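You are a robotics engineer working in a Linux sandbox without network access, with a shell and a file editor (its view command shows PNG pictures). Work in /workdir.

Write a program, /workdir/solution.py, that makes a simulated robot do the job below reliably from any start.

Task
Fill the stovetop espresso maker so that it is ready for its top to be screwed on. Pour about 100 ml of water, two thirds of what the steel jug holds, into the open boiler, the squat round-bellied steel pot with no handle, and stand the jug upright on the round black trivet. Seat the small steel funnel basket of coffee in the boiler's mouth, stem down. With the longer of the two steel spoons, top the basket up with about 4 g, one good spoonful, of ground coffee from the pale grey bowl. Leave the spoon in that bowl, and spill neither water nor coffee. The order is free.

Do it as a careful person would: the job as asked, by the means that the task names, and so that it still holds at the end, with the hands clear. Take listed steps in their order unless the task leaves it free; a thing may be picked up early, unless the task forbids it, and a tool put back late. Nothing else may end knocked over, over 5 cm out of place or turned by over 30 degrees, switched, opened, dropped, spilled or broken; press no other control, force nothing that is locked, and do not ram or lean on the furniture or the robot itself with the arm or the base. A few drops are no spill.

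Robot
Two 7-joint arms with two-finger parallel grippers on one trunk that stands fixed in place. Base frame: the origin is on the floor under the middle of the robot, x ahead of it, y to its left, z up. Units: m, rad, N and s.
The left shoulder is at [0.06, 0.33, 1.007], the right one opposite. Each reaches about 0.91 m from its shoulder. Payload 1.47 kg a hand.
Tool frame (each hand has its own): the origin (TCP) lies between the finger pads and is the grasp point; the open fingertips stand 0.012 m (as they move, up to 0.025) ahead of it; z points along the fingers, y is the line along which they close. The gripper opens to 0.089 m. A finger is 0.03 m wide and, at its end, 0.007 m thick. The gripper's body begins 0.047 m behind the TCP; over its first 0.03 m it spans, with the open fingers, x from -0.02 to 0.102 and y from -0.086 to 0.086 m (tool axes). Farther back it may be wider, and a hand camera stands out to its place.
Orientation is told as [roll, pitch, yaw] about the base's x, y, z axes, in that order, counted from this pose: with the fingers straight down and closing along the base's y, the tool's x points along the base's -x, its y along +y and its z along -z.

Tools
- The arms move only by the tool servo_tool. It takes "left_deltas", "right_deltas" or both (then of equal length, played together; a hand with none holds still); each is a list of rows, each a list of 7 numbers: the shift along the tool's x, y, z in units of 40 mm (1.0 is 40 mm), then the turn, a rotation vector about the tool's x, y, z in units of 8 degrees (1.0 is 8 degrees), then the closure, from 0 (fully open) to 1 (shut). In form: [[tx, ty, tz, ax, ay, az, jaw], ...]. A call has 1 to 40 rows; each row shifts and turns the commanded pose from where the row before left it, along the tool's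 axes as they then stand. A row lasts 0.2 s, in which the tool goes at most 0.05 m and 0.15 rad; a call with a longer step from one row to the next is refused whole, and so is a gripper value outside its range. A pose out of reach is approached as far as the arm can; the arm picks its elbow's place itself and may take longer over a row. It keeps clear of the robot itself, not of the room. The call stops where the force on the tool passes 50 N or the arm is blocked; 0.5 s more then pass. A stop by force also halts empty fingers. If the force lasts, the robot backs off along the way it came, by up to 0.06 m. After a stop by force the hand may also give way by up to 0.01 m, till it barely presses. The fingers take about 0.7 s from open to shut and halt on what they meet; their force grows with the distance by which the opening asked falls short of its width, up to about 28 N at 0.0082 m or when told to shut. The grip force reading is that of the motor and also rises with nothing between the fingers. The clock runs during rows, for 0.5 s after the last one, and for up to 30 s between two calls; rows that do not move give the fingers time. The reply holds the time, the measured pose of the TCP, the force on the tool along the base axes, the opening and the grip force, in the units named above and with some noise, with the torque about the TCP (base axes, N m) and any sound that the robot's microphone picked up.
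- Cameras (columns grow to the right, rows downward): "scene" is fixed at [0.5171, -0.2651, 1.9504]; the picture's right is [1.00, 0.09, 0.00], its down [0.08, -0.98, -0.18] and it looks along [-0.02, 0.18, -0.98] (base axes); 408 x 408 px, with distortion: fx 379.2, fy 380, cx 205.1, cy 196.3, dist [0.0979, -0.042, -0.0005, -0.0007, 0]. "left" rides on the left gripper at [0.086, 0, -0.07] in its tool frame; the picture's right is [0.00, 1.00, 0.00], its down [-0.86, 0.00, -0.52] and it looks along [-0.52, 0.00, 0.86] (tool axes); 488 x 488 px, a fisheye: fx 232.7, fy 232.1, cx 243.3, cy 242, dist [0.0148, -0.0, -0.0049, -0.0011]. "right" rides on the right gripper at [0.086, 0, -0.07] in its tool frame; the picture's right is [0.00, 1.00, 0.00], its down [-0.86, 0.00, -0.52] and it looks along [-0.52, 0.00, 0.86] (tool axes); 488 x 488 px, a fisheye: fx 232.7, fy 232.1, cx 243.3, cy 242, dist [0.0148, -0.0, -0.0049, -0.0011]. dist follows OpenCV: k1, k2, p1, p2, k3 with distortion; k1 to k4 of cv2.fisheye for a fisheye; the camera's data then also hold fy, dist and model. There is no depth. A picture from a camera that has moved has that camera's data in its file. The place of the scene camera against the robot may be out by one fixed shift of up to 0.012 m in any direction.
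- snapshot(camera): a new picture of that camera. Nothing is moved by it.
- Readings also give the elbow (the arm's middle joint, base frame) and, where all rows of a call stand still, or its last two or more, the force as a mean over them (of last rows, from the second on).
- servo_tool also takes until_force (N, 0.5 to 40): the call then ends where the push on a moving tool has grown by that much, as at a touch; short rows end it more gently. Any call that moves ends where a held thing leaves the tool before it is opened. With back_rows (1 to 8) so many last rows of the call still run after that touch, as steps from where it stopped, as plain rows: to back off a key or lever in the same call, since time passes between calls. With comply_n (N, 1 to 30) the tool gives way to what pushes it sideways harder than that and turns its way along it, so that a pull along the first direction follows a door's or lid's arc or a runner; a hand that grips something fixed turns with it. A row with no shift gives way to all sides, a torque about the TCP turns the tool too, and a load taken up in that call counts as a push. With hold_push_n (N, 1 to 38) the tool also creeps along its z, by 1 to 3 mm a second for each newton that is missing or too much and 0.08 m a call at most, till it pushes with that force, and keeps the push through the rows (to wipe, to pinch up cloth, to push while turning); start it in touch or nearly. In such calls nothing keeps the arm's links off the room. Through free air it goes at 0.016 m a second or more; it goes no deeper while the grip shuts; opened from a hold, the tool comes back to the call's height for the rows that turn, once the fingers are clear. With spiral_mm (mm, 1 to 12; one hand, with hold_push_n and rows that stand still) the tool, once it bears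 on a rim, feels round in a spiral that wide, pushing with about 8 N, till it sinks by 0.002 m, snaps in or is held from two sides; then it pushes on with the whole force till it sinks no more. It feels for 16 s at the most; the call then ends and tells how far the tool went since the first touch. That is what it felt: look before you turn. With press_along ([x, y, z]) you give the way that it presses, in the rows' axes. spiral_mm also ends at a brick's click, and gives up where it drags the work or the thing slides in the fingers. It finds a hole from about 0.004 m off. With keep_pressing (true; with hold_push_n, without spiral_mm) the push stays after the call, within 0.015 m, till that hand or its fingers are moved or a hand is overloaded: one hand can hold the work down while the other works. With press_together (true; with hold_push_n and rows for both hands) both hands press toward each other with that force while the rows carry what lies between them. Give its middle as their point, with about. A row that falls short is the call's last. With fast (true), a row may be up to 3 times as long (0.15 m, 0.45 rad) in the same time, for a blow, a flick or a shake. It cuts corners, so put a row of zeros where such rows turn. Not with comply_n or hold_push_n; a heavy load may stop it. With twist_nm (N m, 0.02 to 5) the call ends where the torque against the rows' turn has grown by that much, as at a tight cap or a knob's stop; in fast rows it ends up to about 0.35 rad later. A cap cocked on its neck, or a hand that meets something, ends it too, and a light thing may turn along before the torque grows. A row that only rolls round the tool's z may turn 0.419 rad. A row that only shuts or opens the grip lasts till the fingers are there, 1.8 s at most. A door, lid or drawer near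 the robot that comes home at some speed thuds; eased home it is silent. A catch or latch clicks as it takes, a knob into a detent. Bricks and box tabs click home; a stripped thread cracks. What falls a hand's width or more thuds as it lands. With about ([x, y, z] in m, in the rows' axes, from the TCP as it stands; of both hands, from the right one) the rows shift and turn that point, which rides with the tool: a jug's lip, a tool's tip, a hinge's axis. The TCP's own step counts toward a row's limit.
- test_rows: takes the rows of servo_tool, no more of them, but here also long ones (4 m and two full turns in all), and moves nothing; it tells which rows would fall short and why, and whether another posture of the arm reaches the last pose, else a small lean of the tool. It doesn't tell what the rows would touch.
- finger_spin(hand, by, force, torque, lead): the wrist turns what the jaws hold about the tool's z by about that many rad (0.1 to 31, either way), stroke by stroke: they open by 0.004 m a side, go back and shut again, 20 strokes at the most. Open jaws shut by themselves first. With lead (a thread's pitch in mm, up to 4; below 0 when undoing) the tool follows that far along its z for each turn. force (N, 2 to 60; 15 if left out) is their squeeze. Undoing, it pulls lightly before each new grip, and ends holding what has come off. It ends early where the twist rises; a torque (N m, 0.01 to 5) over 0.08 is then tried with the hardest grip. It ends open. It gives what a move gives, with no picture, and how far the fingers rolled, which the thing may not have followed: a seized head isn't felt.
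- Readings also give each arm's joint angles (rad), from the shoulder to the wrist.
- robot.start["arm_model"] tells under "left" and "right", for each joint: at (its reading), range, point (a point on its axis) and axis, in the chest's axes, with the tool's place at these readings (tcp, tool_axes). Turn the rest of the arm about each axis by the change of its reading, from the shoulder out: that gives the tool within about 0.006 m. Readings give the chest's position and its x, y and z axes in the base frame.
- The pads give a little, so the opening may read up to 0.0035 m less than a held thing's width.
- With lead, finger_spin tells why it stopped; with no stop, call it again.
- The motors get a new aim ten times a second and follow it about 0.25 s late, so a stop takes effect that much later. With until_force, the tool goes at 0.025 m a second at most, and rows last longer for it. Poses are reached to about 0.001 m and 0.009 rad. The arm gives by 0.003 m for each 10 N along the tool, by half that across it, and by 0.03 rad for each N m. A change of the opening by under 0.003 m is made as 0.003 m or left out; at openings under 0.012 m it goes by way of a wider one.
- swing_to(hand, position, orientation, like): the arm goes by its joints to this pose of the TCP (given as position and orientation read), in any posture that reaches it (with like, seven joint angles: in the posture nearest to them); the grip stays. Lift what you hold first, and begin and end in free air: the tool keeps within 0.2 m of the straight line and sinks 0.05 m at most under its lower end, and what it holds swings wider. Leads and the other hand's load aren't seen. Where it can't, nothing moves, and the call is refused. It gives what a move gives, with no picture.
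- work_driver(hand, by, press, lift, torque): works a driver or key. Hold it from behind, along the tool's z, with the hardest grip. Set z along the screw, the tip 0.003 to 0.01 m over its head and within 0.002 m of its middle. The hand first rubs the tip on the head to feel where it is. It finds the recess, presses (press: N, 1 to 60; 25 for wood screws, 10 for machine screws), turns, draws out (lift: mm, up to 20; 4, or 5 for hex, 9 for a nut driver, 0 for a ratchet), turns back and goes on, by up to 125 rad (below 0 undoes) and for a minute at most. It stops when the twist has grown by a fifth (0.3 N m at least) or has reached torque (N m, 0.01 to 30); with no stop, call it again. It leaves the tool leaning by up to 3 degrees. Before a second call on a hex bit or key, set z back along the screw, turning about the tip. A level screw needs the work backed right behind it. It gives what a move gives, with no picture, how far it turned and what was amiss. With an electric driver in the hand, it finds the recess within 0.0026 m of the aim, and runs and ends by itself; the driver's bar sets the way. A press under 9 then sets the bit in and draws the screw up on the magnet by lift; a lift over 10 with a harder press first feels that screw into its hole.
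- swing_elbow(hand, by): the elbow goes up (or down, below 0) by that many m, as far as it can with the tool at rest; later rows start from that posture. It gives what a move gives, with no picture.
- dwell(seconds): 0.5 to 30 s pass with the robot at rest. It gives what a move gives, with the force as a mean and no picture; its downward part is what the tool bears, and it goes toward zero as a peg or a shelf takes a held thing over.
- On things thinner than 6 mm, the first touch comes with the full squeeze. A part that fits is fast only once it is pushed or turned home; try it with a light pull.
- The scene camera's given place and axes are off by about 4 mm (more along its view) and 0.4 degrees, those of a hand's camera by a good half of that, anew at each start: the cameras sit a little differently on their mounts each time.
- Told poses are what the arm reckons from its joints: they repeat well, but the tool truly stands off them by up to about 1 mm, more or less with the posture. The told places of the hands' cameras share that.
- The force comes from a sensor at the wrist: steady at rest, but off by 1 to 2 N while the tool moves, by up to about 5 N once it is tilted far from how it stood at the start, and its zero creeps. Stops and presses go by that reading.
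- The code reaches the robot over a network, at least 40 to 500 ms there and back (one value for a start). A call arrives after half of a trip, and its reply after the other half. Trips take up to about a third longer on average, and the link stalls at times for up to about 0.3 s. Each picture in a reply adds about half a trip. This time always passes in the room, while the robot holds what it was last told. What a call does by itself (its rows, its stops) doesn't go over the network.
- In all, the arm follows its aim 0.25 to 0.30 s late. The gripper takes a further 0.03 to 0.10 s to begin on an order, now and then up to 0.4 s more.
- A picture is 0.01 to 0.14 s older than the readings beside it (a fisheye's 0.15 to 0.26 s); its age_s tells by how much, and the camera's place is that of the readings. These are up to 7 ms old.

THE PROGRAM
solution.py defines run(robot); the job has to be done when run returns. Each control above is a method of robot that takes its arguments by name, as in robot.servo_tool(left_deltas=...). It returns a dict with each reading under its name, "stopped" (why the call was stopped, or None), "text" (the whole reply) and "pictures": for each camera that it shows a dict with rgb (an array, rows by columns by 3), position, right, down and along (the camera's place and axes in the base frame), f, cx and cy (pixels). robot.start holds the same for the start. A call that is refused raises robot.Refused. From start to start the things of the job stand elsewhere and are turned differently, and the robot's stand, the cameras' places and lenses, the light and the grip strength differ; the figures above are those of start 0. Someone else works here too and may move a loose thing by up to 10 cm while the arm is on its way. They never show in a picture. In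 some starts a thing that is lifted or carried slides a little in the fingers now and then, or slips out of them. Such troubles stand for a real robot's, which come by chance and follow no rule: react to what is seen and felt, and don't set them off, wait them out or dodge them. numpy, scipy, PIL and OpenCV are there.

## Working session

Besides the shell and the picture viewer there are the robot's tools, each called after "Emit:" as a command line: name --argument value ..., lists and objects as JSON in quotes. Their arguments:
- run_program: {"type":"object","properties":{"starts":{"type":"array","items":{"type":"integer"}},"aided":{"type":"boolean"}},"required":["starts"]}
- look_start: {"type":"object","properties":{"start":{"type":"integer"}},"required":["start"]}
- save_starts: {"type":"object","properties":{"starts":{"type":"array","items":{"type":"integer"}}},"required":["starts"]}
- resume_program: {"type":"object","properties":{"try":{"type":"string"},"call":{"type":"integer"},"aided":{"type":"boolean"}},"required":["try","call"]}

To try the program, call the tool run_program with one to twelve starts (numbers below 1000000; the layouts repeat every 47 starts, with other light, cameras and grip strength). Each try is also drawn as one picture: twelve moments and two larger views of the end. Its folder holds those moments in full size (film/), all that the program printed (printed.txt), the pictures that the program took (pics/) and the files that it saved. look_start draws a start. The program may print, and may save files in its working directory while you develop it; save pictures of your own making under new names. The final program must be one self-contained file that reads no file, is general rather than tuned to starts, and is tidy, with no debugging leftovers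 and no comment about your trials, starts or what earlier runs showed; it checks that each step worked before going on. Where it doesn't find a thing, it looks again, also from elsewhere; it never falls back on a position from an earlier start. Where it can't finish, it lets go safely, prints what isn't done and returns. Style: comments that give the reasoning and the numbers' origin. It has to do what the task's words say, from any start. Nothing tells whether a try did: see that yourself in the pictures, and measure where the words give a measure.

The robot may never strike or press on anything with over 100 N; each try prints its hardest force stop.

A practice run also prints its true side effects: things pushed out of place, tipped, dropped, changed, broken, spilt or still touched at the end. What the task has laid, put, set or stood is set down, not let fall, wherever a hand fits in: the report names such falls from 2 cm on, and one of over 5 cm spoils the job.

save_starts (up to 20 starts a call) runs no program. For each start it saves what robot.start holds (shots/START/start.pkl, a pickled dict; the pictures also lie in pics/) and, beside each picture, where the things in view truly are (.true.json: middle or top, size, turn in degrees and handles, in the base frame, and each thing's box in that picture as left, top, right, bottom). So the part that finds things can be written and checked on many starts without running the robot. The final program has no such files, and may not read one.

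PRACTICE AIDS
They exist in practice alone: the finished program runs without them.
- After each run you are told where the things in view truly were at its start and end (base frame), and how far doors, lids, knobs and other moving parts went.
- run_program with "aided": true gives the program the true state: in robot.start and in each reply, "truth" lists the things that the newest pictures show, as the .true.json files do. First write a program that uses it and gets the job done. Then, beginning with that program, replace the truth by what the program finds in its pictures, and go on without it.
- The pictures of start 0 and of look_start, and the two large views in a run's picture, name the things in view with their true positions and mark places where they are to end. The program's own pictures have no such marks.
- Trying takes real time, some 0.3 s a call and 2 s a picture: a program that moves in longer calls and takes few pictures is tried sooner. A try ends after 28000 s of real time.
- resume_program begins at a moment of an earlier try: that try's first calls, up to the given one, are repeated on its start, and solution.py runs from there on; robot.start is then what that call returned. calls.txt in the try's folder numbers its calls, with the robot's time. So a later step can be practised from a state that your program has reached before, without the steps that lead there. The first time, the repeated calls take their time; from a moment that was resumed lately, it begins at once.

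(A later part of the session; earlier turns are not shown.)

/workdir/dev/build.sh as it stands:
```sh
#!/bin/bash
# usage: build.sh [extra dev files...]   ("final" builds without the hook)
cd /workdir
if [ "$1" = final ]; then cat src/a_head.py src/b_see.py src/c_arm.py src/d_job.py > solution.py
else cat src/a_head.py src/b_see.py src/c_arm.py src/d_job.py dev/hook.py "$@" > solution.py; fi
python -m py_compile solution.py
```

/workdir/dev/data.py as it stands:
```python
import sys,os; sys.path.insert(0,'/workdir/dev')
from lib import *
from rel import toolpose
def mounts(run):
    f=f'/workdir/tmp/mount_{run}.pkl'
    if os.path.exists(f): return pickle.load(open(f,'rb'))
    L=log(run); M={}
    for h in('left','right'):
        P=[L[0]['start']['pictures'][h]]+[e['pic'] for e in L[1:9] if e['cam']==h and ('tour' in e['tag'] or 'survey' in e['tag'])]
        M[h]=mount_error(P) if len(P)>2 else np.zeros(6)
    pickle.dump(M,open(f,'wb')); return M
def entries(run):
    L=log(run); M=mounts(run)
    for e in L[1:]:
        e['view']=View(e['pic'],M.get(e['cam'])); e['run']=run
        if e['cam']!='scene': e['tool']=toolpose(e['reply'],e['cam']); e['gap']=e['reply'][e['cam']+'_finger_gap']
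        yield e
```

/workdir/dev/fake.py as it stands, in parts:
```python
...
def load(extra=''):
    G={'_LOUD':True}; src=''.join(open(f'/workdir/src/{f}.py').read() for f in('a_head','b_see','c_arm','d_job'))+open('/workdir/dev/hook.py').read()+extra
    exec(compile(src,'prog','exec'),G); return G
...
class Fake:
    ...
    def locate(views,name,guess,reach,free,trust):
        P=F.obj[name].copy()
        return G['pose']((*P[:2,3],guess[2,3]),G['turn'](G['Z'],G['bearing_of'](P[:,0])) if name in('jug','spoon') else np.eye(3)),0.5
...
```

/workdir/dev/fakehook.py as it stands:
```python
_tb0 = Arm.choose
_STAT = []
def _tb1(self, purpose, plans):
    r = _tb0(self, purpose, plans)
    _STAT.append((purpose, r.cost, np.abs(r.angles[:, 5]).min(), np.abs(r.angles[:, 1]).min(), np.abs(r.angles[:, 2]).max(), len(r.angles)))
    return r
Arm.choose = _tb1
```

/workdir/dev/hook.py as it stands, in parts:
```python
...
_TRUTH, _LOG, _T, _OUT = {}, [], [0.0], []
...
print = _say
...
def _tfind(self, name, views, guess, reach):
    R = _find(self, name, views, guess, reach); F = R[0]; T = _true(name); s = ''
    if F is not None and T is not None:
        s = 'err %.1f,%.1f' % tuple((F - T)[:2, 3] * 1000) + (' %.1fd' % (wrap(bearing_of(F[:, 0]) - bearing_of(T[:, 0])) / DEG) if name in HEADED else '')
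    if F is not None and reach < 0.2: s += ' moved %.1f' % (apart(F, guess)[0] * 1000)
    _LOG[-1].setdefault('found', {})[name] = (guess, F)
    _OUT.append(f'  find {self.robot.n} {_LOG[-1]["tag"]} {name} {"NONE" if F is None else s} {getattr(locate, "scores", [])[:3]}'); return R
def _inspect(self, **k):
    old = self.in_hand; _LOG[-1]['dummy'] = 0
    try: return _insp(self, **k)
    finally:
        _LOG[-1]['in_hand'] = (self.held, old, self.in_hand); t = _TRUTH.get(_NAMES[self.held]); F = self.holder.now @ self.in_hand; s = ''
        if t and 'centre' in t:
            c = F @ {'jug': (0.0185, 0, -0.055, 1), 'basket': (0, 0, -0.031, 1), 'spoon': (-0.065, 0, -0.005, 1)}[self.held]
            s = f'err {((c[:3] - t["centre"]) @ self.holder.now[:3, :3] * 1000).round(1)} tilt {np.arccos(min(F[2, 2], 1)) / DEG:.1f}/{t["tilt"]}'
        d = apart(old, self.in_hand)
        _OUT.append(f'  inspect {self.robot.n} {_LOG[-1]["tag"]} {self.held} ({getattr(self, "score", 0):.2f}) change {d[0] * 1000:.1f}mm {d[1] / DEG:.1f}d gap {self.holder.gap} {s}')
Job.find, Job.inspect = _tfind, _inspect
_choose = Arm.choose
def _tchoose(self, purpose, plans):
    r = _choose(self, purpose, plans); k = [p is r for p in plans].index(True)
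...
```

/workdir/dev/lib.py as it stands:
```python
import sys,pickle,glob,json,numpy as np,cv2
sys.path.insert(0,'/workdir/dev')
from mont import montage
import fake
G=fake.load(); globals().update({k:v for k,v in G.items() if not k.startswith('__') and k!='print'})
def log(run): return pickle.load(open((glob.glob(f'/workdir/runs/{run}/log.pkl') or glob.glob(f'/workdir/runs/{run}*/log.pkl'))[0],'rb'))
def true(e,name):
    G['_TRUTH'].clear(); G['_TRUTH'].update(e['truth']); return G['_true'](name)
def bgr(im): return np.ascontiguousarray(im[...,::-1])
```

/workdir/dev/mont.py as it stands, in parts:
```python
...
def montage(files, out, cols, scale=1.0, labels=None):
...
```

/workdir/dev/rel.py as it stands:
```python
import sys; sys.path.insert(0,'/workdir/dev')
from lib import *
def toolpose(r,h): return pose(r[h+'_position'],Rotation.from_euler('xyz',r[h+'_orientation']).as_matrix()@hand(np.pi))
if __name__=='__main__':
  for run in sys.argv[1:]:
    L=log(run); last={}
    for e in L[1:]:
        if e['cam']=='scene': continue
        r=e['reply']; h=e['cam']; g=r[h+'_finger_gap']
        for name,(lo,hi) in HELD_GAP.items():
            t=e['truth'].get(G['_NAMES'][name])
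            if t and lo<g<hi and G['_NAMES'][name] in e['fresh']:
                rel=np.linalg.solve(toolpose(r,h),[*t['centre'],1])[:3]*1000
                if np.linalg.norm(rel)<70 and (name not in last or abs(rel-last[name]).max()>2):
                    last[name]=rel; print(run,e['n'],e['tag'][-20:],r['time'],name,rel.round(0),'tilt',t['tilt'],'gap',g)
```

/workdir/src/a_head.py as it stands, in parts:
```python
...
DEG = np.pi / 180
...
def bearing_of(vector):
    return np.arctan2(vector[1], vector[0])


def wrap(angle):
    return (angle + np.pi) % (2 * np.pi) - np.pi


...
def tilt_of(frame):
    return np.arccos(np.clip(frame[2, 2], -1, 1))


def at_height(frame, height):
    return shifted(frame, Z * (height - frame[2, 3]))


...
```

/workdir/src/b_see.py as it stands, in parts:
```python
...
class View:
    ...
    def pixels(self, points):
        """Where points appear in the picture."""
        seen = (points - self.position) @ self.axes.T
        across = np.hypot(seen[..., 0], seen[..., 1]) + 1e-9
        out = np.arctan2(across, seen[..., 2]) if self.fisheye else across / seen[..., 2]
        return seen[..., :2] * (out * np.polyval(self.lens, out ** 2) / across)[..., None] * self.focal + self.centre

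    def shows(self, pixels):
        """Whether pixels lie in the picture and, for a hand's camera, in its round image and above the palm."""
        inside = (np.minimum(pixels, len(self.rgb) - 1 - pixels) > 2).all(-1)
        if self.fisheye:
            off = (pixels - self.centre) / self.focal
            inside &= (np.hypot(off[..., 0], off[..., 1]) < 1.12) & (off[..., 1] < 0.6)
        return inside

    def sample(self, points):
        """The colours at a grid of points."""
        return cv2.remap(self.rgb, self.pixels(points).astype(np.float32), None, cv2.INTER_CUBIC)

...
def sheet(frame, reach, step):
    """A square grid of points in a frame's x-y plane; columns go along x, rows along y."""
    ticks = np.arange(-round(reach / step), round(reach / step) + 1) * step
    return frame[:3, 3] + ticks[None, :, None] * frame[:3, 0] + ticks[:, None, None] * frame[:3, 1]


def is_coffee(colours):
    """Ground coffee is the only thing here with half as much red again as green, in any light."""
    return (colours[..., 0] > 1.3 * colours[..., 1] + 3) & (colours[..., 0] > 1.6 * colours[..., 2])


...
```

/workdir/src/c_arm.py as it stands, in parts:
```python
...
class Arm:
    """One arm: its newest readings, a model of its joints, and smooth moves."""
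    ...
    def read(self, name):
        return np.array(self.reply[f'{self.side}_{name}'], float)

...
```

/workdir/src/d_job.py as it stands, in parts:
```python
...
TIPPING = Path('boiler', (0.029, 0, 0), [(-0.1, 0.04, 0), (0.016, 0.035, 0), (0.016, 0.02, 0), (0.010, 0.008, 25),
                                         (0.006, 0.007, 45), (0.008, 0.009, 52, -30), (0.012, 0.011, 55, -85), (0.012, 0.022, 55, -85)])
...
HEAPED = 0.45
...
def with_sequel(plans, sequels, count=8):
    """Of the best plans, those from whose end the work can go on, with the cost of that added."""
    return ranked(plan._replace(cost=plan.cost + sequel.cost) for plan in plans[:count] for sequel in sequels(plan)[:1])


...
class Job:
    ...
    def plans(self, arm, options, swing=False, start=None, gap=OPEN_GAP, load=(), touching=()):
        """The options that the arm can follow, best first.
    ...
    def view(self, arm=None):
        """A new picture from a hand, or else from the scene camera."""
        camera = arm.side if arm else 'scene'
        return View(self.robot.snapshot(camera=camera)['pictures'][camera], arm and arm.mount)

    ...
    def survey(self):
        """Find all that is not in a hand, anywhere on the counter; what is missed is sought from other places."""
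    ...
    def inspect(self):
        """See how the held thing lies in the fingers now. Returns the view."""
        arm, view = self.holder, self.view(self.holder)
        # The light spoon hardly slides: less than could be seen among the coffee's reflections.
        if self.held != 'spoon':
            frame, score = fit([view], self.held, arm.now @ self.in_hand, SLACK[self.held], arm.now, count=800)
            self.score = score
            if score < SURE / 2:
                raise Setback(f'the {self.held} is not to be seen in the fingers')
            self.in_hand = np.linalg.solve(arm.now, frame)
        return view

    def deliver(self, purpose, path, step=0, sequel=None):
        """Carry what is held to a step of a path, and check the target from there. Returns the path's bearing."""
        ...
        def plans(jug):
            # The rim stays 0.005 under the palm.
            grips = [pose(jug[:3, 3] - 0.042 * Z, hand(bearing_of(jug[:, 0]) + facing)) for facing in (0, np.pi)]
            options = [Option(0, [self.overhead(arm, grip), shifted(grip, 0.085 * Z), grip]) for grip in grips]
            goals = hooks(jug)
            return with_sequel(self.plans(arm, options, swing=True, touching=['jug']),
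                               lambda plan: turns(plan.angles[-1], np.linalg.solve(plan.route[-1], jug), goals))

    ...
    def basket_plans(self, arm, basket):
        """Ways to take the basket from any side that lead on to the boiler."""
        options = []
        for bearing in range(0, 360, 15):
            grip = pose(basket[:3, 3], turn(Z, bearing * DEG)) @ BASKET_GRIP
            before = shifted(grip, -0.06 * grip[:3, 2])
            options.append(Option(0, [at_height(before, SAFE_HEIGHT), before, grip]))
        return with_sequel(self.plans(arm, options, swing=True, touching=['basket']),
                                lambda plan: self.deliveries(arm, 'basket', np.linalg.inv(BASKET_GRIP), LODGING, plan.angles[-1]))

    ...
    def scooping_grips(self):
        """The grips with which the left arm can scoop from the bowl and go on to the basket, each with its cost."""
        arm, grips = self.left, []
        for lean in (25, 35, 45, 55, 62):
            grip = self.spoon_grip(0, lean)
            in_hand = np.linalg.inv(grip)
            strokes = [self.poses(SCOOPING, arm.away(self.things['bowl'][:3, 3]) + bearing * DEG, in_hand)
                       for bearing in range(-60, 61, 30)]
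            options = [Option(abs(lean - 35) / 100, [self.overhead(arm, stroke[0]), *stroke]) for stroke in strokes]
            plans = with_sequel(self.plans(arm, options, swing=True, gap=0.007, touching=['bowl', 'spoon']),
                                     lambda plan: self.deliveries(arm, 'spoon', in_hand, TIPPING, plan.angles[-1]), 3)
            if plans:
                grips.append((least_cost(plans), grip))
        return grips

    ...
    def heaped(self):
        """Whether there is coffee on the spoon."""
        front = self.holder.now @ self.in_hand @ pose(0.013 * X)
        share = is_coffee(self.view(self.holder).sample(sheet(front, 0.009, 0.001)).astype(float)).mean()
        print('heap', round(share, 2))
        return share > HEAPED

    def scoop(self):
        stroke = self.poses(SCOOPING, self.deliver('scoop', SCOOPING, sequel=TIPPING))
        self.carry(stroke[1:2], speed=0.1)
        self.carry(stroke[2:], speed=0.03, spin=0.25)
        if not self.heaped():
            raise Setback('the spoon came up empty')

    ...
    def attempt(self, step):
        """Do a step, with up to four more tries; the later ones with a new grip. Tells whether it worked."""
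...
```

```bash
cd /workdir; for r in 013_start0 018_start0 035_start15 034_start2; do echo "== $r"; tail -32 runs/$r/solution.py | cut -c1-190; echo "-- printed"; tail -12 runs/$r/printed.txt | cut -c1-200; done 2>&1 | head -150
```

```text
== 013_start0
        for t in r.get('truth') or []: _TRUTH[t['name']] = t
    def __getattr__(s, name):
        def call(**kw):
            r = getattr(s.r, name)(**kw); s.note(r); s.n += 1
            if name == 'snapshot':
                st = [f.name for f in _tb.extract_stack() if f.name not in ('call', 'picture', 'view', 'run', '<module>', '_run')][-3:]
                _LOG.append(dict(tag='/'.join(st), n=s.n, cam=kw['camera'], pic=r['pictures'][kw['camera']], truth=dict(_TRUTH), fresh=[t['name'] for t in r.get('truth') or []],
                                 reply={k: v for k, v in s.last.items() if k not in ('pictures', 'truth', 'text')}))
            else:
                s.last = r; _T[0] = r['time']
                if r['stopped']: print(f'   [{s.n} t={r["time"]}] stopped:', r['stopped'][:110])
            return r
        return call
def _trace(cls, names):
    for n in names:
        def wrapf(f, n=n):
            def g(self, *a, **k):
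                t = _tm.time(); r = f(self, *a, **k); extra = ''
                if n == 'plan': extra = f'{a[0]}: cost {r.cost:.2f} note {np.round(r.note / DEG) if np.ndim(r.note) == 0 and r.note is not None else ""} q {r.angles[0].round(2)} -> {r.angles
                print(f'[{getattr(self.robot, "n", 0)} t={_T[0]:.0f}] {n} {extra} ({_tm.time() - t:.1f}s real)'); return r
            return g
        if hasattr(cls, n): setattr(cls, n, wrapf(getattr(cls, n)))
_trace(Job, ['plan', 'survey', 'lift_jug', 'pour', 'stand_jug', 'seat_basket', 'lift_spoon', 'lay_spoon', 'take_spoon', 'scoop', 'tip_in', 'leave_spoon'])
if not hasattr(Job, 'find'):
    Job.find = lambda self, name, views, near=None: _true(name)
_run = run
def run(robot):
    spy = _Spy(robot)
    try: _run(spy)
    except Exception: print(_tb.format_exc())
    finally:
        if not getattr(robot, 'fake', False): _pk.dump(_LOG, open('log.pkl', 'wb'))
-- printed
    t = _tm.time(); r = f(self, *a, **k); extra = ''
                        ~^^^^^^^^^^^^^^^
  File "solution.py", line 608, in pour
    self.carry(arm, plan.route[:5], speed=0.12, spin=0.45)
    ~~~~~~~~~~^^^^^^^^^^^^^^^^^^^^^^^^^^^^^^^^^^^^^^^^^^^^
  File "solution.py", line 534, in carry
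    arm.go(route, **pace)
    ~~~~~~^^^^^^^^^^^^^^^
  File "solution.py", line 291, in go
    raise Setback(f'the {self.side} hand was stopped: {self.reply["stopped"]}')
<run_path>.Setback: the right hand was stopped: stopped in row 8 (right hand): the held thing left the tool; the commanded pose is now the measured one

== 018_start0
        return call
def _trace(cls, names):
    for n in names:
        def wrapf(f, n=n):
            def g(self, *a, **k):
                t = _tm.time(); r = f(self, *a, **k); extra = ''
                if n == 'plan': extra = f'{a[0]}: cost {r.cost:.2f} note {np.round(r.note / DEG) if np.ndim(r.note) == 0 and r.note is not None else ""} q {r.angles[0].round(2)} -> {r.angles
                print(f'[{getattr(self.robot, "n", 0)} t={_T[0]:.0f}] {n} {extra} ({_tm.time() - t:.1f}s real)'); return r
            return g
        if hasattr(cls, n): setattr(cls, n, wrapf(getattr(cls, n)))
_trace(Job, ['plan', 'survey', 'lift_jug', 'pour', 'stand_jug', 'seat_basket', 'lift_spoon', 'lay_spoon', 'take_spoon', 'scoop', 'tip_in', 'leave_spoon'])
if not hasattr(Job, 'find'):
    Job.find = lambda self, name, views, near=None: _true(name)
_run = run
def run(robot):
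    spy = _Spy(robot)
    try: _run(spy)
    except Exception: print(_tb.format_exc())
    finally:
        if getattr(robot, 'fake', False) is not True: _pk.dump(_LOG, open('log.pkl', 'wb'))

def _show(r, tag='', h='right'):
    print(tag, r['time'], r[h+'_position'], r[h+'_finger_gap'], r[h+'_contact_force'][2], r['stopped'], [(t['centre'], t['yaw'], t['tilt']) for t in r.get('truth') or [] if 'jug' in t['name'
def _run(robot):
    job = Job(robot)
    for n in BULK: job.things[n] = _true(n)
    arm = job.right; job.park(job.left)
    job.lift_jug(); P = arm.now; _show(arm.reply)
    for d in ((0, 0, 0.09), (0.0, -0.08, 0.1), (0, 0.05, 0.1), (0, 0, 0.09), (0, 0, -0.019)):
        arm.move([shifted(P, d)], speed=0.1); _show(arm.reply)
        if arm.reply['stopped']: arm.lift_force(2); _show(arm.reply); return
    arm.grip(0)
-- printed
[0 t=0] plan its rest: cost 0.06 note  q [ 0.14 -0.58 -0.38  1.76 -0.22  1.92 -2.36] -> [ 0.14 -0.58 -0.38  1.76 -0.22  1.92 -2.36] (0.0s real)
[1 t=1] plan the jug: cost 0.25 note  q [ 0.51 -0.19  0.    1.78 -0.    1.55  1.92] -> [ 0.51 -0.18  0.    2.22 -0.    1.1   1.92] (0.0s real)
   [6 t=14.4] stopped: stopped in row 22 (right hand): the force on the tool changed by as much as was asked; the commanded pose now 
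jug weight 3.49
[11 t=21] lift_jug  (25.5s real)
 20.6 [0.4228, -0.128, 0.9892] 0.0785 -3.5 None [([0.426, -0.147, 0.976], -80.0, 1)]
 22.6 [0.4229, -0.128, 1.0793] 0.0785 -3.3 None [([0.426, -0.148, 1.066], -80.0, 1)]
 24.7 [0.4223, -0.2079, 1.0895] 0.0785 -3.3 None [([0.426, -0.227, 1.076], -80.0, 1)]
 27.1 [0.4231, -0.0777, 1.0891] 0.0785 -3.6 None [([0.426, -0.097, 1.076], -80.0, 1)]
 28.8 [0.4223, -0.1282, 1.0792] 0.0785 -3.4 None [([0.425, -0.148, 1.066], -80.0, 1)]
 31.0 [0.4242, -0.1274, 0.9783] 0.0785 10.9 None [([0.428, -0.147, 0.965], -80.0, 0)]
== 035_start15
def _tbest(purpose, plans):
    r = _best(purpose, plans)
    _say(f'   plan {purpose}: cost {r.cost:.2f}', '' if r.angles is None else f'q {r.angles[0].round(1)} -> {r.angles[-1].round(1)}'); return r
Job.best = staticmethod(_tbest)
_run = run
def run(robot):
    spy = _Spy(robot)
    try: _run(spy)
    except Exception: _OUT.append(_tb.format_exc()); _print(_tb.format_exc().strip().split('\n')[-1][:150])
    finally:
        if getattr(robot, 'fake', False) is not True: _pk.dump(_LOG, open('log.pkl', 'wb')); open('out.txt', 'w').write('\n'.join(_OUT))
_QUIET=True
def _run(robot):
    job = Job(robot); arm = job.right
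    for n in BULK: job.things[n] = _true(n)
    job.lift_jug()
    plan = job.best('pour', job.pour_plans(arm.read('joint angles'), job.in_hand))
    job.carry(arm, plan.route[:1], speed=0.1); job.carry(arm, plan.route[1:7], speed=0.12, spin=0.45)
    job.view(arm); ready = arm.now
    def series(tag, n, jig, sec):
        F = []
        for i in range(n):
            if jig: arm.go([shifted(ready, jig * Z), ready], speed=0.05)
            arm.lift_force(sec); F.append([arm.reply['time'], *arm.read('mean force'), *arm.read('contact_force'), *arm.read('moment')])
        F = np.array(F); print(tag, F[0, 0], 'Fz', F[:, 3], 'sd', F[:, 1:].std(0).round(3), 'M', F[:, 7:].mean(0).round(4))
    series('still', 6, 0, 0.5); series('jig6', 8, 0.006, 0.5); series('jig1', 8, 0.001, 0.5); series('long', 4, 0, 4)
    print(arm.reply['text'][:900])
    job.things['boiler'] = shifted(job.things['boiler'], 0.11 * heading(plan.note))
    T = lambda t, r: job.over_boiler(job.in_hand, plan.note, t * DEG, r)
    arm.move([T(50, 0.04), T(70, 0.04), T(100, 0.04)], spin=0.3); arm.lift_force(4); print('tilt', _TRUTH['steel milk jug']['tilt'])
    arm.move([T(70, 0.04), T(50, 0.04), ready], spin=0.4)
    series('jig6', 8, 0.006, 0.5)
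-- printed
== 034_start2
def print(*a):
    _say(*a)
_best = Job.best
def _tbest(purpose, plans):
    r = _best(purpose, plans)
    _say(f'   plan {purpose}: cost {r.cost:.2f}', '' if r.angles is None else f'q {r.angles[0].round(1)} -> {r.angles[-1].round(1)}'); return r
Job.best = staticmethod(_tbest)
_run = run
def run(robot):
    spy = _Spy(robot)
    try: _run(spy)
    except Exception: _OUT.append(_tb.format_exc()); _print(_tb.format_exc().strip().split('\n')[-1][:150])
    finally:
        if getattr(robot, 'fake', False) is not True: _pk.dump(_LOG, open('log.pkl', 'wb')); open('out.txt', 'w').write('\n'.join(_OUT))

_MODEL = {'left': {'at': [0.88715, -0.35744, -0.13195, 1.38108, -0.05341, 2.11516, -2.40506], 'range': [[-3.05433, 3.05433], [-2.02458, 2.05949], [-3.05433, 3.05433], [-0.05236, 3.15905], [-

def _resumed(robot):
    robot.start.setdefault('arm_model', _MODEL)
    for c in ('scene', 'left', 'right'): robot.snapshot(camera=c)
    job = Job(robot)
    for n in BULK:
        if _true(n) is not None: job.things[n] = _true(n)
    return job
```

```bash
cd /workdir; cat > tmp/level.py <<'E'
import sys; sys.path.insert(0,'dev')
from data import *
seen=set(); ims=[]; lab=[]
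for d in sorted(glob.glob('runs/05[2-9]*')+glob.glob('runs/063*')):
    run=d[5:]; st=run.split('_')[1]
    if st in seen: continue
    try: E=[e for e in entries(run) if 'survey' in e['tag'] and e['cam']!='scene'][:6]
    except Exception: continue
    if len(E)<6 or 'cereal bowl' not in E[-1]['truth']: continue
    seen.add(st); B=true(E[-1],'bowl')
    V=[e['view'] for e in E if e['view'].shows(e['view'].pixels(B[:3,3]))]
    V.sort(key=lambda v:np.linalg.norm(v.position[:2]-B[:2,3]))
    v=V[0]; P=sheet(at_height(B,0.952),0.07,0.001); im=v.sample(P); m=is_coffee(im.astype(float))
    # far edge of the coffee, seen from the camera
    b=bearing_of(B[:3,3]-v.position); rel=(P-B[:3,3])[...,:2]; ang=wrap(np.arctan2(rel[...,1],rel[...,0])-b); far=abs(ang)<70*DEG
    r=np.sqrt((m&far).sum()/(70*DEG))
    print(st[5:],f'{r:.1f}',end='; '); ims.append(bgr(im)); lab.append(st[5:])
montage(ims,'tmp/m.png',8,1.1,lab)
E
python -W ignore tmp/level.py
```

```text
1 51.4; 13 51.7; 17 52.7; 3 54.5; 8 50.5; 10 51.6; 24 53.2; 25 52.7; 9 51.7; 47025 54.3; 14 48.7; 15 52.3; 16 53.9; 18 53.5; 19 51.0; 20 52.4; 23 51.7; 26 53.0; 27 49.9; 28 53.3; 29 51.3; 30 52.6; 31 52.3; 32 53.0; 33 53.8; 34 52.0; 35 51.3; 36 53.1; 37 50.9; 38 51.6; 39 51.7; 
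```

View /workdir/tmp/m.png

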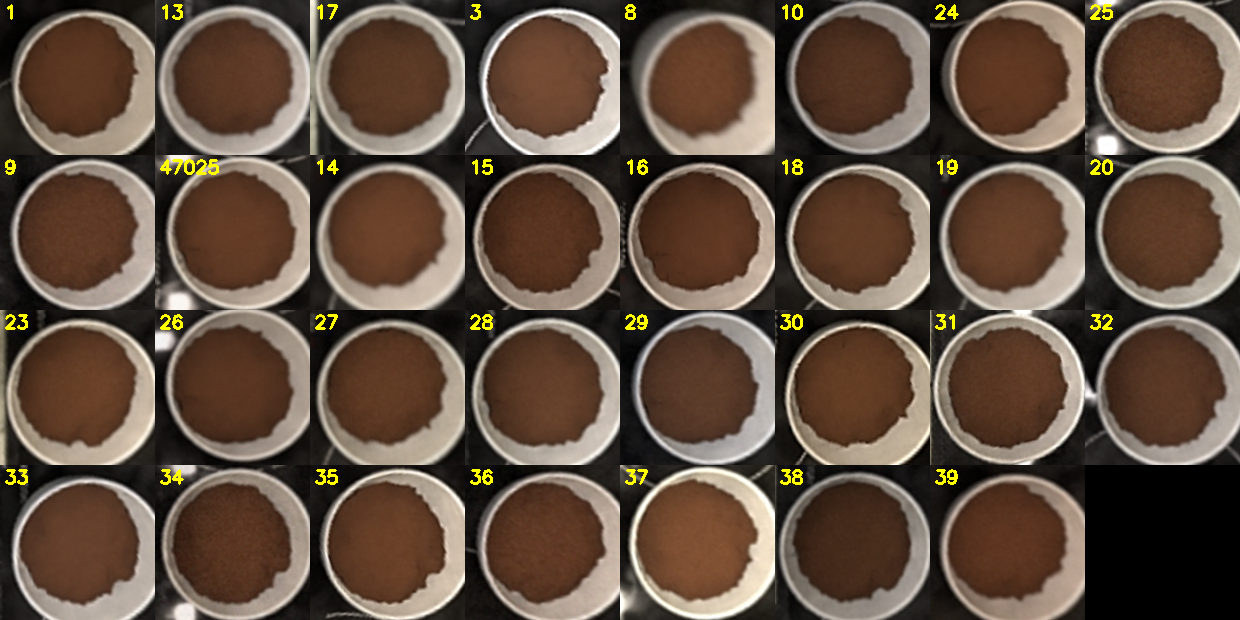

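```bash
cd /workdir; cp src/d_job.py dev/d_job_v8.py; python - <<'E'
import re
p='src/d_job.py'; s=open(p).read()
def rep(a,b):
    global s
    assert s.count(a)==1,(s.count(a),a); s=s.replace(a,b)
s,n=re.subn(r"^ *print\('(press|tilt|kept|basket|regrip|home|heap|left|skew|roll)',.*\n","",s,flags=re.M); print(n)
rep("            self.score = score\n","")
rep("""        share = is_coffee(self.view(self.holder).sample(sheet(front, 0.009, 0.001)).astype(float)).mean()
        return share > HEAPED
""","""        return is_coffee(self.view(self.holder).sample(sheet(front, 0.009, 0.001)).astype(float)).mean() > HEAPED
""")
rep("""        return with_sequel(self.plans(arm, options, swing=True, touching=['basket']),
                                lambda""","""        return with_sequel(self.plans(arm, options, swing=True, touching=['basket']),
                           lambda""")
rep("""touching=['bowl', 'spoon']),
                                     lambda""","""touching=['bowl', 'spoon']),
                                lambda""")
open(p,'w').write(s)
p='src/b_see.py'; s=open(p).read()
s,n=re.subn(r"^ *locate.scores = .*\n","",s,flags=re.M); print(n)
open(p,'w').write(s)
p='dev/hook.py'; s=open(p).read()
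rep("""{getattr(locate, "scores", [])[:3]}""","""({R[1]:.2f})""")
rep("""({getattr(self, "score", 0):.2f})""","""({_LAST['score']:.2f})""")
rep("_choose = Arm.choose\n","""_LAST = {'score': 0, 'share': 0}
_fit, _isc = fit, is_coffee
def fit(*a, **k):
    r = _fit(*a, **k); _LAST['score'] = r[1]; return r
def is_coffee(c):
    r = _isc(c); _LAST['share'] = r.mean(); return r
def _after(name, text):
    f = getattr(Job, name)
    def g(self, *a, **k):
        r = f(self, *a, **k); _OUT.append(text(self, r, a)); return r
    setattr(Job, name, g)
_after('weigh', lambda j, r, a: f'   weigh {r:.2f} kept {j.kept:.0f}')
_after('pour', lambda j, r, a: f'kept {j.kept:.0f} weighed {j.weighed:.0f} poured {j.poured:.0f}')
_after('see_basket', lambda j, r, a: f'basket {_LAST["score"]:.2f} {tilt_of(r) / DEG:.1f} {r[:3, 3]}')
_after('heaped', lambda j, r, a: f'heap {_LAST["share"]:.2f}')
_after('see_roll', lambda j, r, a: f'roll {r / DEG:.0f} {_LAST["score"]:.2f}')
_after('leave_spoon', lambda j, r, a: f'left {_LAST["score"]:.2f}')
_after('lift_spoon', lambda j, r, a: f'   pinch {a[0].side} skew {a[2:]} gap {a[0].gap}')
_choose = Arm.choose
""")
open(p,'w').write(s)
E
grep -n print src/*.py; python -W ignore dev/fake.py 37 9; cat > dev/r18.py <<'E'
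_LIMIT = 400
def _run(robot):
    job=Job(robot); job.survey(); job.attempt(job.take_spoon); job.scoop()
    job.deliver('empty the spoon', TIPPING); job.heaped()
E
dev/build.sh dev/r18.py
```

```text
10
1
src/d_job.py:932:                print(f'Setback: {setback}.')
src/d_job.py:954:    print('Not done: ' + '; '.join(task for task, _ in steps) + '.' if steps else 'The espresso maker is ready for its top.')
37  robot 380s pics 46 cpu 7s turns 1 moves 0 [] []
9  robot 423s pics 49 cpu 10s turns 1 moves 1 [] []
```

Emit:
run_program --starts '[0,1,2,3,4,5,6,7,12,13]' --aided true

```text
start 0: the program ran to its end; ended at 86 s after 54 calls; force stops 0; side effects: spilled 4 ml or g; coffee spoon is still touched; something was spilt; picture: runs/066_start0/film.png
truly, at the start (base frame, m): steel milk jug middle [0.426, -0.146, 0.965], turned -81.0 degrees; espresso maker boiler middle [0.597, 0.173, 0.945], turned -92.0 degrees; trivet top [0.647, -0.35, 0.928], turned -114.0 degrees; coffee funnel basket middle [0.461, 0.003, 0.941], turned -103.0 degrees; moka pot top [0.598, 0.173, 0.915], turned -92.0 degrees; spoon middle [0.853, -0.054, 0.921], turned -31.0 degrees; cereal bowl middle [0.792, 0.152, 0.942], turned 68.0 degrees; oven temperature dial middle [0.375, 0.03, 0.802], turned to 0.0 degrees (shut 0.0, open 260.0)
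truly, at the end (base frame, m): steel milk jug middle [0.426, -0.146, 0.965], turned -81.0 degrees; espresso maker boiler middle [0.597, 0.173, 0.945], turned -92.0 degrees; trivet top [0.647, -0.35, 0.928], turned -114.0 degrees; coffee funnel basket middle [0.461, 0.003, 0.941], turned -103.0 degrees; moka pot top [0.598, 0.173, 0.915], turned -92.0 degrees; spoon middle [0.5, 0.338, 1.013], turned -59.0 degrees; cereal bowl middle [0.792, 0.152, 0.942], turned 68.0 degrees
truly, parts that move: oven temperature dial turns from 0 (shut) to 260 (open) degrees: 0 at the start, 0 to 0 on the way, 0 at the end; oven mode dial turns from 0 (shut) to 270 (open) degrees: 0 at the start, 0 to 0 on the way, 0 at the end; espresso maker lid turns from 0 (shut) to 108 (open) degrees: -0 at the start, -0 to -0 on the way, -0 at the end; rear right ring knob turns from 0 (shut) to 285 (open) degrees: 0 at the start, 0 to 0 on the way, 0 at the end; front right ring knob turns from 0 (shut) to 285 (open) degrees: 0 at the start, 0 to 0 on the way, 0 at the end; swing-top jar clasp turns from 0 (shut) to 75 (open) degrees: 33 at the start, 33 to 33 on the way, 33 at the end; timer start key slides from 0 (shut) to 2 (open) mm: -0 at the start, -0 to -0 on the way, -0 at the end; swing-top jar lid turns from 0 (shut) to 192 (open) degrees: 192 at the start, 192 to 192 on the way, 192 at the end

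start 1: the program ran to its end; ended at 88 s after 54 calls; force stops 0; side effects: spilled 5 ml or g; coffee spoon is still touched; something was spilt; picture: runs/066_start1/film.png
truly, at the start (base frame, m): steel milk jug middle [0.407, -0.163, 0.965], turned -68.0 degrees; espresso maker boiler middle [0.415, 0.137, 0.944], turned -46.0 degrees; trivet top [0.662, -0.316, 0.928], turned 116.0 degrees; coffee funnel basket middle [0.381, -0.019, 0.941], turned -84.0 degrees; moka pot top [0.415, 0.137, 0.914], turned -46.0 degrees; spoon middle [0.714, -0.006, 0.921], turned -72.0 degrees; cereal bowl middle [0.746, 0.282, 0.942], turned -175.0 degrees; trivet middle [0.662, -0.316, 0.919], turned 116.0 degrees
truly, at the end (base frame, m): steel milk jug middle [0.407, -0.163, 0.965], turned -68.0 degrees; espresso maker boiler middle [0.415, 0.137, 0.944], turned -46.0 degrees; trivet top [0.662, -0.316, 0.928], turned 116.0 degrees; coffee funnel basket middle [0.381, -0.019, 0.941], turned -84.0 degrees; moka pot top [0.415, 0.137, 0.914], turned -46.0 degrees; spoon middle [0.466, 0.323, 1.014], turned -105.0 degrees; cereal bowl middle [0.746, 0.282, 0.942], turned -175.0 degrees; espresso cup middle [0.645, 0.68, 0.938], turned 150.0 degrees; espresso cup middle [0.75, 0.67, 0.938], turned 110.0 degrees
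truly, parts that move: espresso maker lid turns from 0 (shut) to 108 (open) degrees: -0 at the start, -0 to -0 on the way, -0 at the end; rear right ring knob turns from 0 (shut) to 285 (open) degrees: 0 at the start, 0 to 0 on the way, 0 at the end; front right ring knob turns from 0 (shut) to 285 (open) degrees: 0 at the start, 0 to 0 on the way, 0 at the end; swing-top jar lid turns from 0 (shut) to 192 (open) degrees: 192 at the start, 192 to 192 on the way, 192 at the end; swing-top jar clasp turns from 0 (shut) to 75 (open) degrees: 33 at the start, 33 to 33 on the way, 33 at the end; timer dial turns from 0 (shut) to 300 (open) degrees: 0 at the start, 0 to 0 on the way, 0 at the end; timer start key slides from 0 (shut) to 2 (open) mm: -0 at the start, -0 to -0 on the way, -0 at the end

start 2: the program ran to its end; ended at 126 s after 81 calls; force stops 0; side effects: spilled 4 ml or g; coffee spoon is still touched; something was spilt; picture: runs/066_start2/film.png
truly, at the start (base frame, m): steel milk jug middle [0.443, -0.116, 0.965], turned -159.0 degrees; espresso maker boiler middle [0.386, 0.037, 0.944], turned 170.0 degrees; trivet top [0.634, -0.306, 0.928], turned 169.0 degrees; coffee funnel basket middle [0.517, 0.387, 0.941], turned -57.0 degrees; moka pot top [0.386, 0.037, 0.914], turned 170.0 degrees; spoon middle [0.706, -0.053, 0.921], turned 70.0 degrees; cereal bowl middle [0.676, 0.221, 0.942], turned -110.0 degrees
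truly, at the end (base frame, m): steel milk jug middle [0.443, -0.116, 0.965], turned -159.0 degrees; espresso maker boiler middle [0.386, 0.037, 0.944], turned 170.0 degrees; trivet top [0.634, -0.306, 0.928], turned 169.0 degrees; coffee funnel basket middle [0.517, 0.387, 0.941], turned -57.0 degrees; moka pot top [0.386, 0.037, 0.914], turned 170.0 degrees; spoon middle [0.388, 0.23, 1.014], turned -90.0 degrees; cereal bowl middle [0.676, 0.221, 0.942], turned -110.0 degrees
truly, parts that move: espresso maker lid turns from 0 (shut) to 108 (open) degrees: -0 at the start, -0 to -0 on the way, -0 at the end; swing-top jar lid turns from 0 (shut) to 192 (open) degrees: 192 at the start, 192 to 192 on the way, 192 at the end

start 3: the program ran to its end; ended at 391 s after 245 calls; force stops 0; side effects: spilled 5 ml or g; coffee spoon is still touched; something was spilt; picture: runs/066_start3/film.png
truly, at the start (base frame, m): steel milk jug middle [0.418, -0.132, 0.965], turned -117.0 degrees; espresso maker boiler middle [0.528, 0.084, 0.944], turned -103.0 degrees; trivet top [0.655, -0.284, 0.928], turned 134.0 degrees; coffee funnel basket middle [0.543, 0.387, 0.941], turned -19.0 degrees; moka pot top [0.528, 0.084, 0.914], turned -103.0 degrees; spoon middle [0.697, 0.024, 0.921], turned -111.0 degrees; cereal bowl middle [0.758, 0.262, 0.942], turned -30.0 degrees
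truly, at the end (base frame, m): steel milk jug middle [0.418, -0.132, 0.965], turned -117.0 degrees; espresso maker boiler middle [0.528, 0.084, 0.944], turned -103.0 degrees; trivet top [0.655, -0.284, 0.928], turned 134.0 degrees; coffee funnel basket middle [0.543, 0.387, 0.941], turned -19.0 degrees; moka pot top [0.528, 0.084, 0.914], turned -103.0 degrees; spoon middle [0.527, 0.277, 1.013], turned -91.0 degrees; cereal bowl middle [0.758, 0.262, 0.942], turned -30.0 degrees; espresso cup middle [0.695, 0.68, 0.938], turned 150.0 degrees
truly, parts that move: oven mode dial turns from 0 (shut) to 270 (open) degrees: 0 at the start, 0 to 0 on the way, 0 at the end; oven temperature dial turns from 0 (shut) to 260 (open) degrees: 0 at the start, 0 to 0 on the way, 0 at the end; espresso maker lid turns from 0 (shut) to 108 (open) degrees: -0 at the start, -0 to -0 on the way, -0 at the end; swing-top jar lid turns from 0 (shut) to 192 (open) degrees: 192 at the start, 192 to 192 on the way, 192 at the end; swing-top jar clasp turns from 0 (shut) to 75 (open) degrees: 33 at the start, 33 to 33 on the way, 33 at the end

start 4: the program ran to its end; ended at 92 s after 54 calls; force stops 0; side effects: spilled 4 ml or g; coffee spoon is still touched; something was spilt; picture: runs/066_start4/film.png
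truly, at the start (base frame, m): steel milk jug middle [0.437, -0.137, 0.965], turned 178.0 degrees; espresso maker boiler middle [0.469, 0.062, 0.944], turned 130.0 degrees; trivet top [0.593, -0.341, 0.928], turned -26.0 degrees; coffee funnel basket middle [0.427, 0.293, 0.941], turned 85.0 degrees; moka pot top [0.469, 0.062, 0.914], turned 130.0 degrees; spoon middle [0.742, 0.076, 0.921], turned -33.0 degrees; cereal bowl middle [0.755, 0.249, 0.942], turned 15.0 degrees
truly, at the end (base frame, m): steel milk jug middle [0.437, -0.137, 0.965], turned 178.0 degrees; espresso maker boiler middle [0.469, 0.062, 0.944], turned 130.0 degrees; trivet top [0.593, -0.341, 0.928], turned -26.0 degrees; coffee funnel basket middle [0.427, 0.293, 0.941], turned 85.0 degrees; moka pot top [0.469, 0.062, 0.914], turned 130.0 degrees; spoon middle [0.47, 0.255, 1.014], turned -90.0 degrees; cereal bowl middle [0.755, 0.249, 0.942], turned 15.0 degrees; trivet middle [0.593, -0.341, 0.919], turned -26.0 degrees
truly, parts that move: espresso maker lid turns from 0 (shut) to 108 (open) degrees: -0 at the start, -0 to -0 on the way, -0 at the end; front right ring knob turns from 0 (shut) to 285 (open) degrees: 0 at the start, 0 to 0 on the way, 0 at the end; swing-top jar clasp turns from 0 (shut) to 75 (open) degrees: 33 at the start, 33 to 33 on the way, 33 at the end; rear right ring knob turns from 0 (shut) to 285 (open) degrees: 0 at the start, 0 to 0 on the way, 0 at the end; timer start key slides from 0 (shut) to 2 (open) mm: -0 at the start, -0 to -0 on the way, -0 at the end; swing-top jar lid turns from 0 (shut) to 192 (open) degrees: 192 at the start, 192 to 192 on the way, 192 at the end

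start 5: the program ran to its end; ended at 101 s after 54 calls; force stops 0; side effects: spilled 3 ml or g; coffee spoon is still touched; something was spilt; picture: runs/066_start5/film.png
truly, at the start (base frame, m): steel milk jug middle [0.448, -0.283, 0.965], turned 119.0 degrees; espresso maker boiler middle [0.56, 0.072, 0.944], turned -131.0 degrees; trivet top [0.667, -0.31, 0.928], turned -1.0 degrees; coffee funnel basket middle [0.565, 0.241, 0.941], turned -151.0 degrees; moka pot top [0.56, 0.072, 0.914], turned -131.0 degrees; spoon middle [0.8, -0.078, 0.921], turned -72.0 degrees; cereal bowl middle [0.767, 0.263, 0.942], turned 7.0 degrees; trivet middle [0.667, -0.31, 0.919], turned -1.0 degrees
truly, at the end (base frame, m): steel milk jug middle [0.448, -0.283, 0.965], turned 119.0 degrees; espresso maker boiler middle [0.56, 0.072, 0.944], turned -131.0 degrees; trivet top [0.667, -0.31, 0.928], turned -1.0 degrees; coffee funnel basket middle [0.565, 0.241, 0.941], turned -151.0 degrees; moka pot top [0.56, 0.072, 0.914], turned -131.0 degrees; spoon middle [0.51, 0.259, 1.013], turned -75.0 degrees; cereal bowl middle [0.767, 0.263, 0.942], turned 7.0 degrees
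truly, parts that move: oven mode dial turns from 0 (shut) to 270 (open) degrees: 0 at the start, 0 to 0 on the way, 0 at the end; espresso maker lid turns from 0 (shut) to 108 (open) degrees: -0 at the start, -0 to -0 on the way, -0 at the end; rear right ring knob turns from 0 (shut) to 285 (open) degrees: 0 at the start, 0 to 0 on the way, 0 at the end; front right ring knob turns from 0 (shut) to 285 (open) degrees: 0 at the start, 0 to 0 on the way, 0 at the end; swing-top jar lid turns from 0 (shut) to 192 (open) degrees: 192 at the start, 192 to 192 on the way, 192 at the end; swing-top jar clasp turns from 0 (shut) to 75 (open) degrees: 33 at the start, 33 to 33 on the way, 33 at the end; timer dial turns from 0 (shut) to 300 (open) degrees: 0 at the start, 0 to 0 on the way, 0 at the end

start 6: the program ran to its end; ended at 95 s after 54 calls; force stops 0; side effects: spilled 4 ml or g; coffee spoon is still touched; something was spilt; picture: runs/066_start6/film.png
truly, at the start (base frame, m): steel milk jug middle [0.335, -0.065, 0.965], turned 179.0 degrees; espresso maker boiler middle [0.376, 0.193, 0.944], turned 136.0 degrees; trivet top [0.614, -0.385, 0.928], turned -77.0 degrees; coffee funnel basket middle [0.345, 0.362, 0.941], turned 173.0 degrees; moka pot top [0.376, 0.193, 0.914], turned 136.0 degrees; spoon middle [0.624, -0.06, 0.921], turned 19.0 degrees; cereal bowl middle [0.664, 0.22, 0.942], turned -153.0 degrees
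truly, at the end (base frame, m): steel milk jug middle [0.335, -0.065, 0.965], turned 179.0 degrees; espresso maker boiler middle [0.376, 0.193, 0.944], turned 136.0 degrees; trivet top [0.614, -0.385, 0.928], turned -77.0 degrees; coffee funnel basket middle [0.345, 0.362, 0.941], turned 173.0 degrees; moka pot top [0.376, 0.193, 0.914], turned 136.0 degrees; spoon middle [0.426, 0.38, 1.013], turned -105.0 degrees; cereal bowl middle [0.664, 0.22, 0.942], turned -153.0 degrees; espresso cup middle [0.595, 0.63, 0.938], turned 150.0 degrees; espresso cup middle [0.7, 0.62, 0.938], turned 110.0 degrees; sponge middle [0.61, -0.58, 0.926]; trivet middle [0.614, -0.385, 0.919], turned -77.0 degrees
truly, parts that move: espresso maker lid turns from 0 (shut) to 108 (open) degrees: -0 at the start, -0 to -0 on the way, -0 at the end; swing-top jar clasp turns from 0 (shut) to 75 (open) degrees: 33 at the start, 33 to 33 on the way, 33 at the end; swing-top jar lid turns from 0 (shut) to 192 (open) degrees: 192 at the start, 192 to 192 on the way, 192 at the end

start 7: the program ran to its end; ended at 135 s after 81 calls; force stops 0; side effects: spilled 5 ml or g; coffee spoon is still touched; something was spilt; picture: runs/066_start7/film.png
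truly, at the start (base frame, m): steel milk jug middle [0.395, -0.306, 0.965], turned -111.0 degrees; espresso maker boiler middle [0.533, -0.02, 0.944], turned -135.0 degrees; trivet top [0.667, -0.335, 0.928], turned -83.0 degrees; coffee funnel basket middle [0.523, 0.337, 0.941], turned -179.0 degrees; moka pot top [0.533, -0.02, 0.914], turned -135.0 degrees; spoon middle [0.681, -0.058, 0.921], turned 77.0 degrees; cereal bowl middle [0.752, 0.175, 0.942], turned -147.0 degrees
truly, at the end (base frame, m): steel milk jug middle [0.395, -0.306, 0.965], turned -111.0 degrees; espresso maker boiler middle [0.533, -0.02, 0.944], turned -135.0 degrees; trivet top [0.667, -0.335, 0.928], turned -83.0 degrees; coffee funnel basket middle [0.523, 0.337, 0.941], turned -179.0 degrees; moka pot top [0.533, -0.02, 0.914], turned -135.0 degrees; spoon middle [0.339, -0.018, 1.014], turned 0.0 degrees; cereal bowl middle [0.752, 0.175, 0.942], turned -147.0 degrees
truly, parts that move: espresso maker lid turns from 0 (shut) to 108 (open) degrees: -0 at the start, -0 to -0 on the way, -0 at the end; swing-top jar clasp turns from 0 (shut) to 75 (open) degrees: 33 at the start, 33 to 33 on the way, 33 at the end; swing-top jar lid turns from 0 (shut) to 192 (open) degrees: 192 at the start, 192 to 192 on the way, 192 at the end; timer start key slides from 0 (shut) to 2 (open) mm: -0 at the start, -0 to -0 on the way, -0 at the end; timer dial turns from 0 (shut) to 300 (open) degrees: 0 at the start, 0 to 0 on the way, 0 at the end

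start 12: the program ran to its end; ended at 84 s after 54 calls; force stops 0; side effects: spilled 4 ml or g; coffee spoon is still touched; something was spilt; picture: runs/066_start12/film.png
truly, at the start (base frame, m): steel milk jug middle [0.389, -0.053, 0.965], turned 142.0 degrees; espresso maker boiler middle [0.548, 0.167, 0.945], turned -90.0 degrees; trivet top [0.592, -0.283, 0.928], turned -160.0 degrees; coffee funnel basket middle [0.423, 0.407, 0.941], turned 104.0 degrees; moka pot top [0.549, 0.167, 0.915], turned -90.0 degrees; spoon middle [0.644, -0.022, 0.921], turned -62.0 degrees; cereal bowl middle [0.731, 0.166, 0.942], turned 75.0 degrees; trivet middle [0.592, -0.283, 0.919], turned -160.0 degrees
truly, at the end (base frame, m): steel milk jug middle [0.389, -0.053, 0.965], turned 142.0 degrees; espresso maker boiler middle [0.548, 0.167, 0.945], turned -90.0 degrees; trivet top [0.592, -0.283, 0.928], turned -160.0 degrees; coffee funnel basket middle [0.423, 0.407, 0.941], turned 104.0 degrees; moka pot top [0.549, 0.167, 0.915], turned -90.0 degrees; spoon middle [0.452, 0.334, 1.013], turned -60.0 degrees; cereal bowl middle [0.731, 0.166, 0.942], turned 75.0 degrees; espresso cup middle [0.645, 0.73, 0.938], turned 150.0 degrees
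truly, parts that move: espresso maker lid turns from 0 (shut) to 108 (open) degrees: -0 at the start, -0 to -0 on the way, -0 at the end; cloth cupboard drawer slides from 0 (shut) to 475 (open) mm: 0 at the start, 0 to 0 on the way, 0 at the end; swing-top jar clasp turns from 0 (shut) to 75 (open) degrees: 33 at the start, 33 to 33 on the way, 33 at the end

start 13: the program ran to its end; ended at 161 s after 81 calls; force stops 0; side effects: spilled 4 ml or g; coffee spoon is still touched; something was spilt; picture: runs/066_start13/film.png
truly, at the start (base frame, m): steel milk jug middle [0.359, -0.131, 0.965], turned 136.0 degrees; espresso maker boiler middle [0.396, 0.11, 0.944], turned 15.0 degrees; trivet top [0.607, -0.369, 0.928], turned -64.0 degrees; coffee funnel basket middle [0.408, 0.353, 0.941], turned -62.0 degrees; moka pot top [0.396, 0.11, 0.914], turned 15.0 degrees; spoon middle [0.655, -0.13, 0.921], turned 104.0 degrees; cereal bowl middle [0.616, 0.194, 0.942], turned -100.0 degrees
truly, at the end (base frame, m): steel milk jug middle [0.359, -0.131, 0.965], turned 136.0 degrees; espresso maker boiler middle [0.396, 0.11, 0.944], turned 15.0 degrees; trivet top [0.607, -0.369, 0.928], turned -64.0 degrees; coffee funnel basket middle [0.408, 0.353, 0.941], turned -62.0 degrees; moka pot top [0.396, 0.11, 0.914], turned 15.0 degrees; spoon middle [0.347, 0.297, 1.012], turned -75.0 degrees; cereal bowl middle [0.616, 0.194, 0.942], turned -100.0 degrees; espresso cup middle [0.595, 0.63, 0.938], turned 150.0 degrees; sponge middle [0.61, -0.58, 0.926]; trivet middle [0.607, -0.369, 0.919], turned -64.0 degrees
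truly, parts that move: espresso maker lid turns from 0 (shut) to 108 (open) degrees: -0 at the start, -0 to -0 on the way, -0 at the end; swing-top jar lid turns from 0 (shut) to 192 (open) degrees: 192 at the start, 192 to 192 on the way, 192 at the end
```

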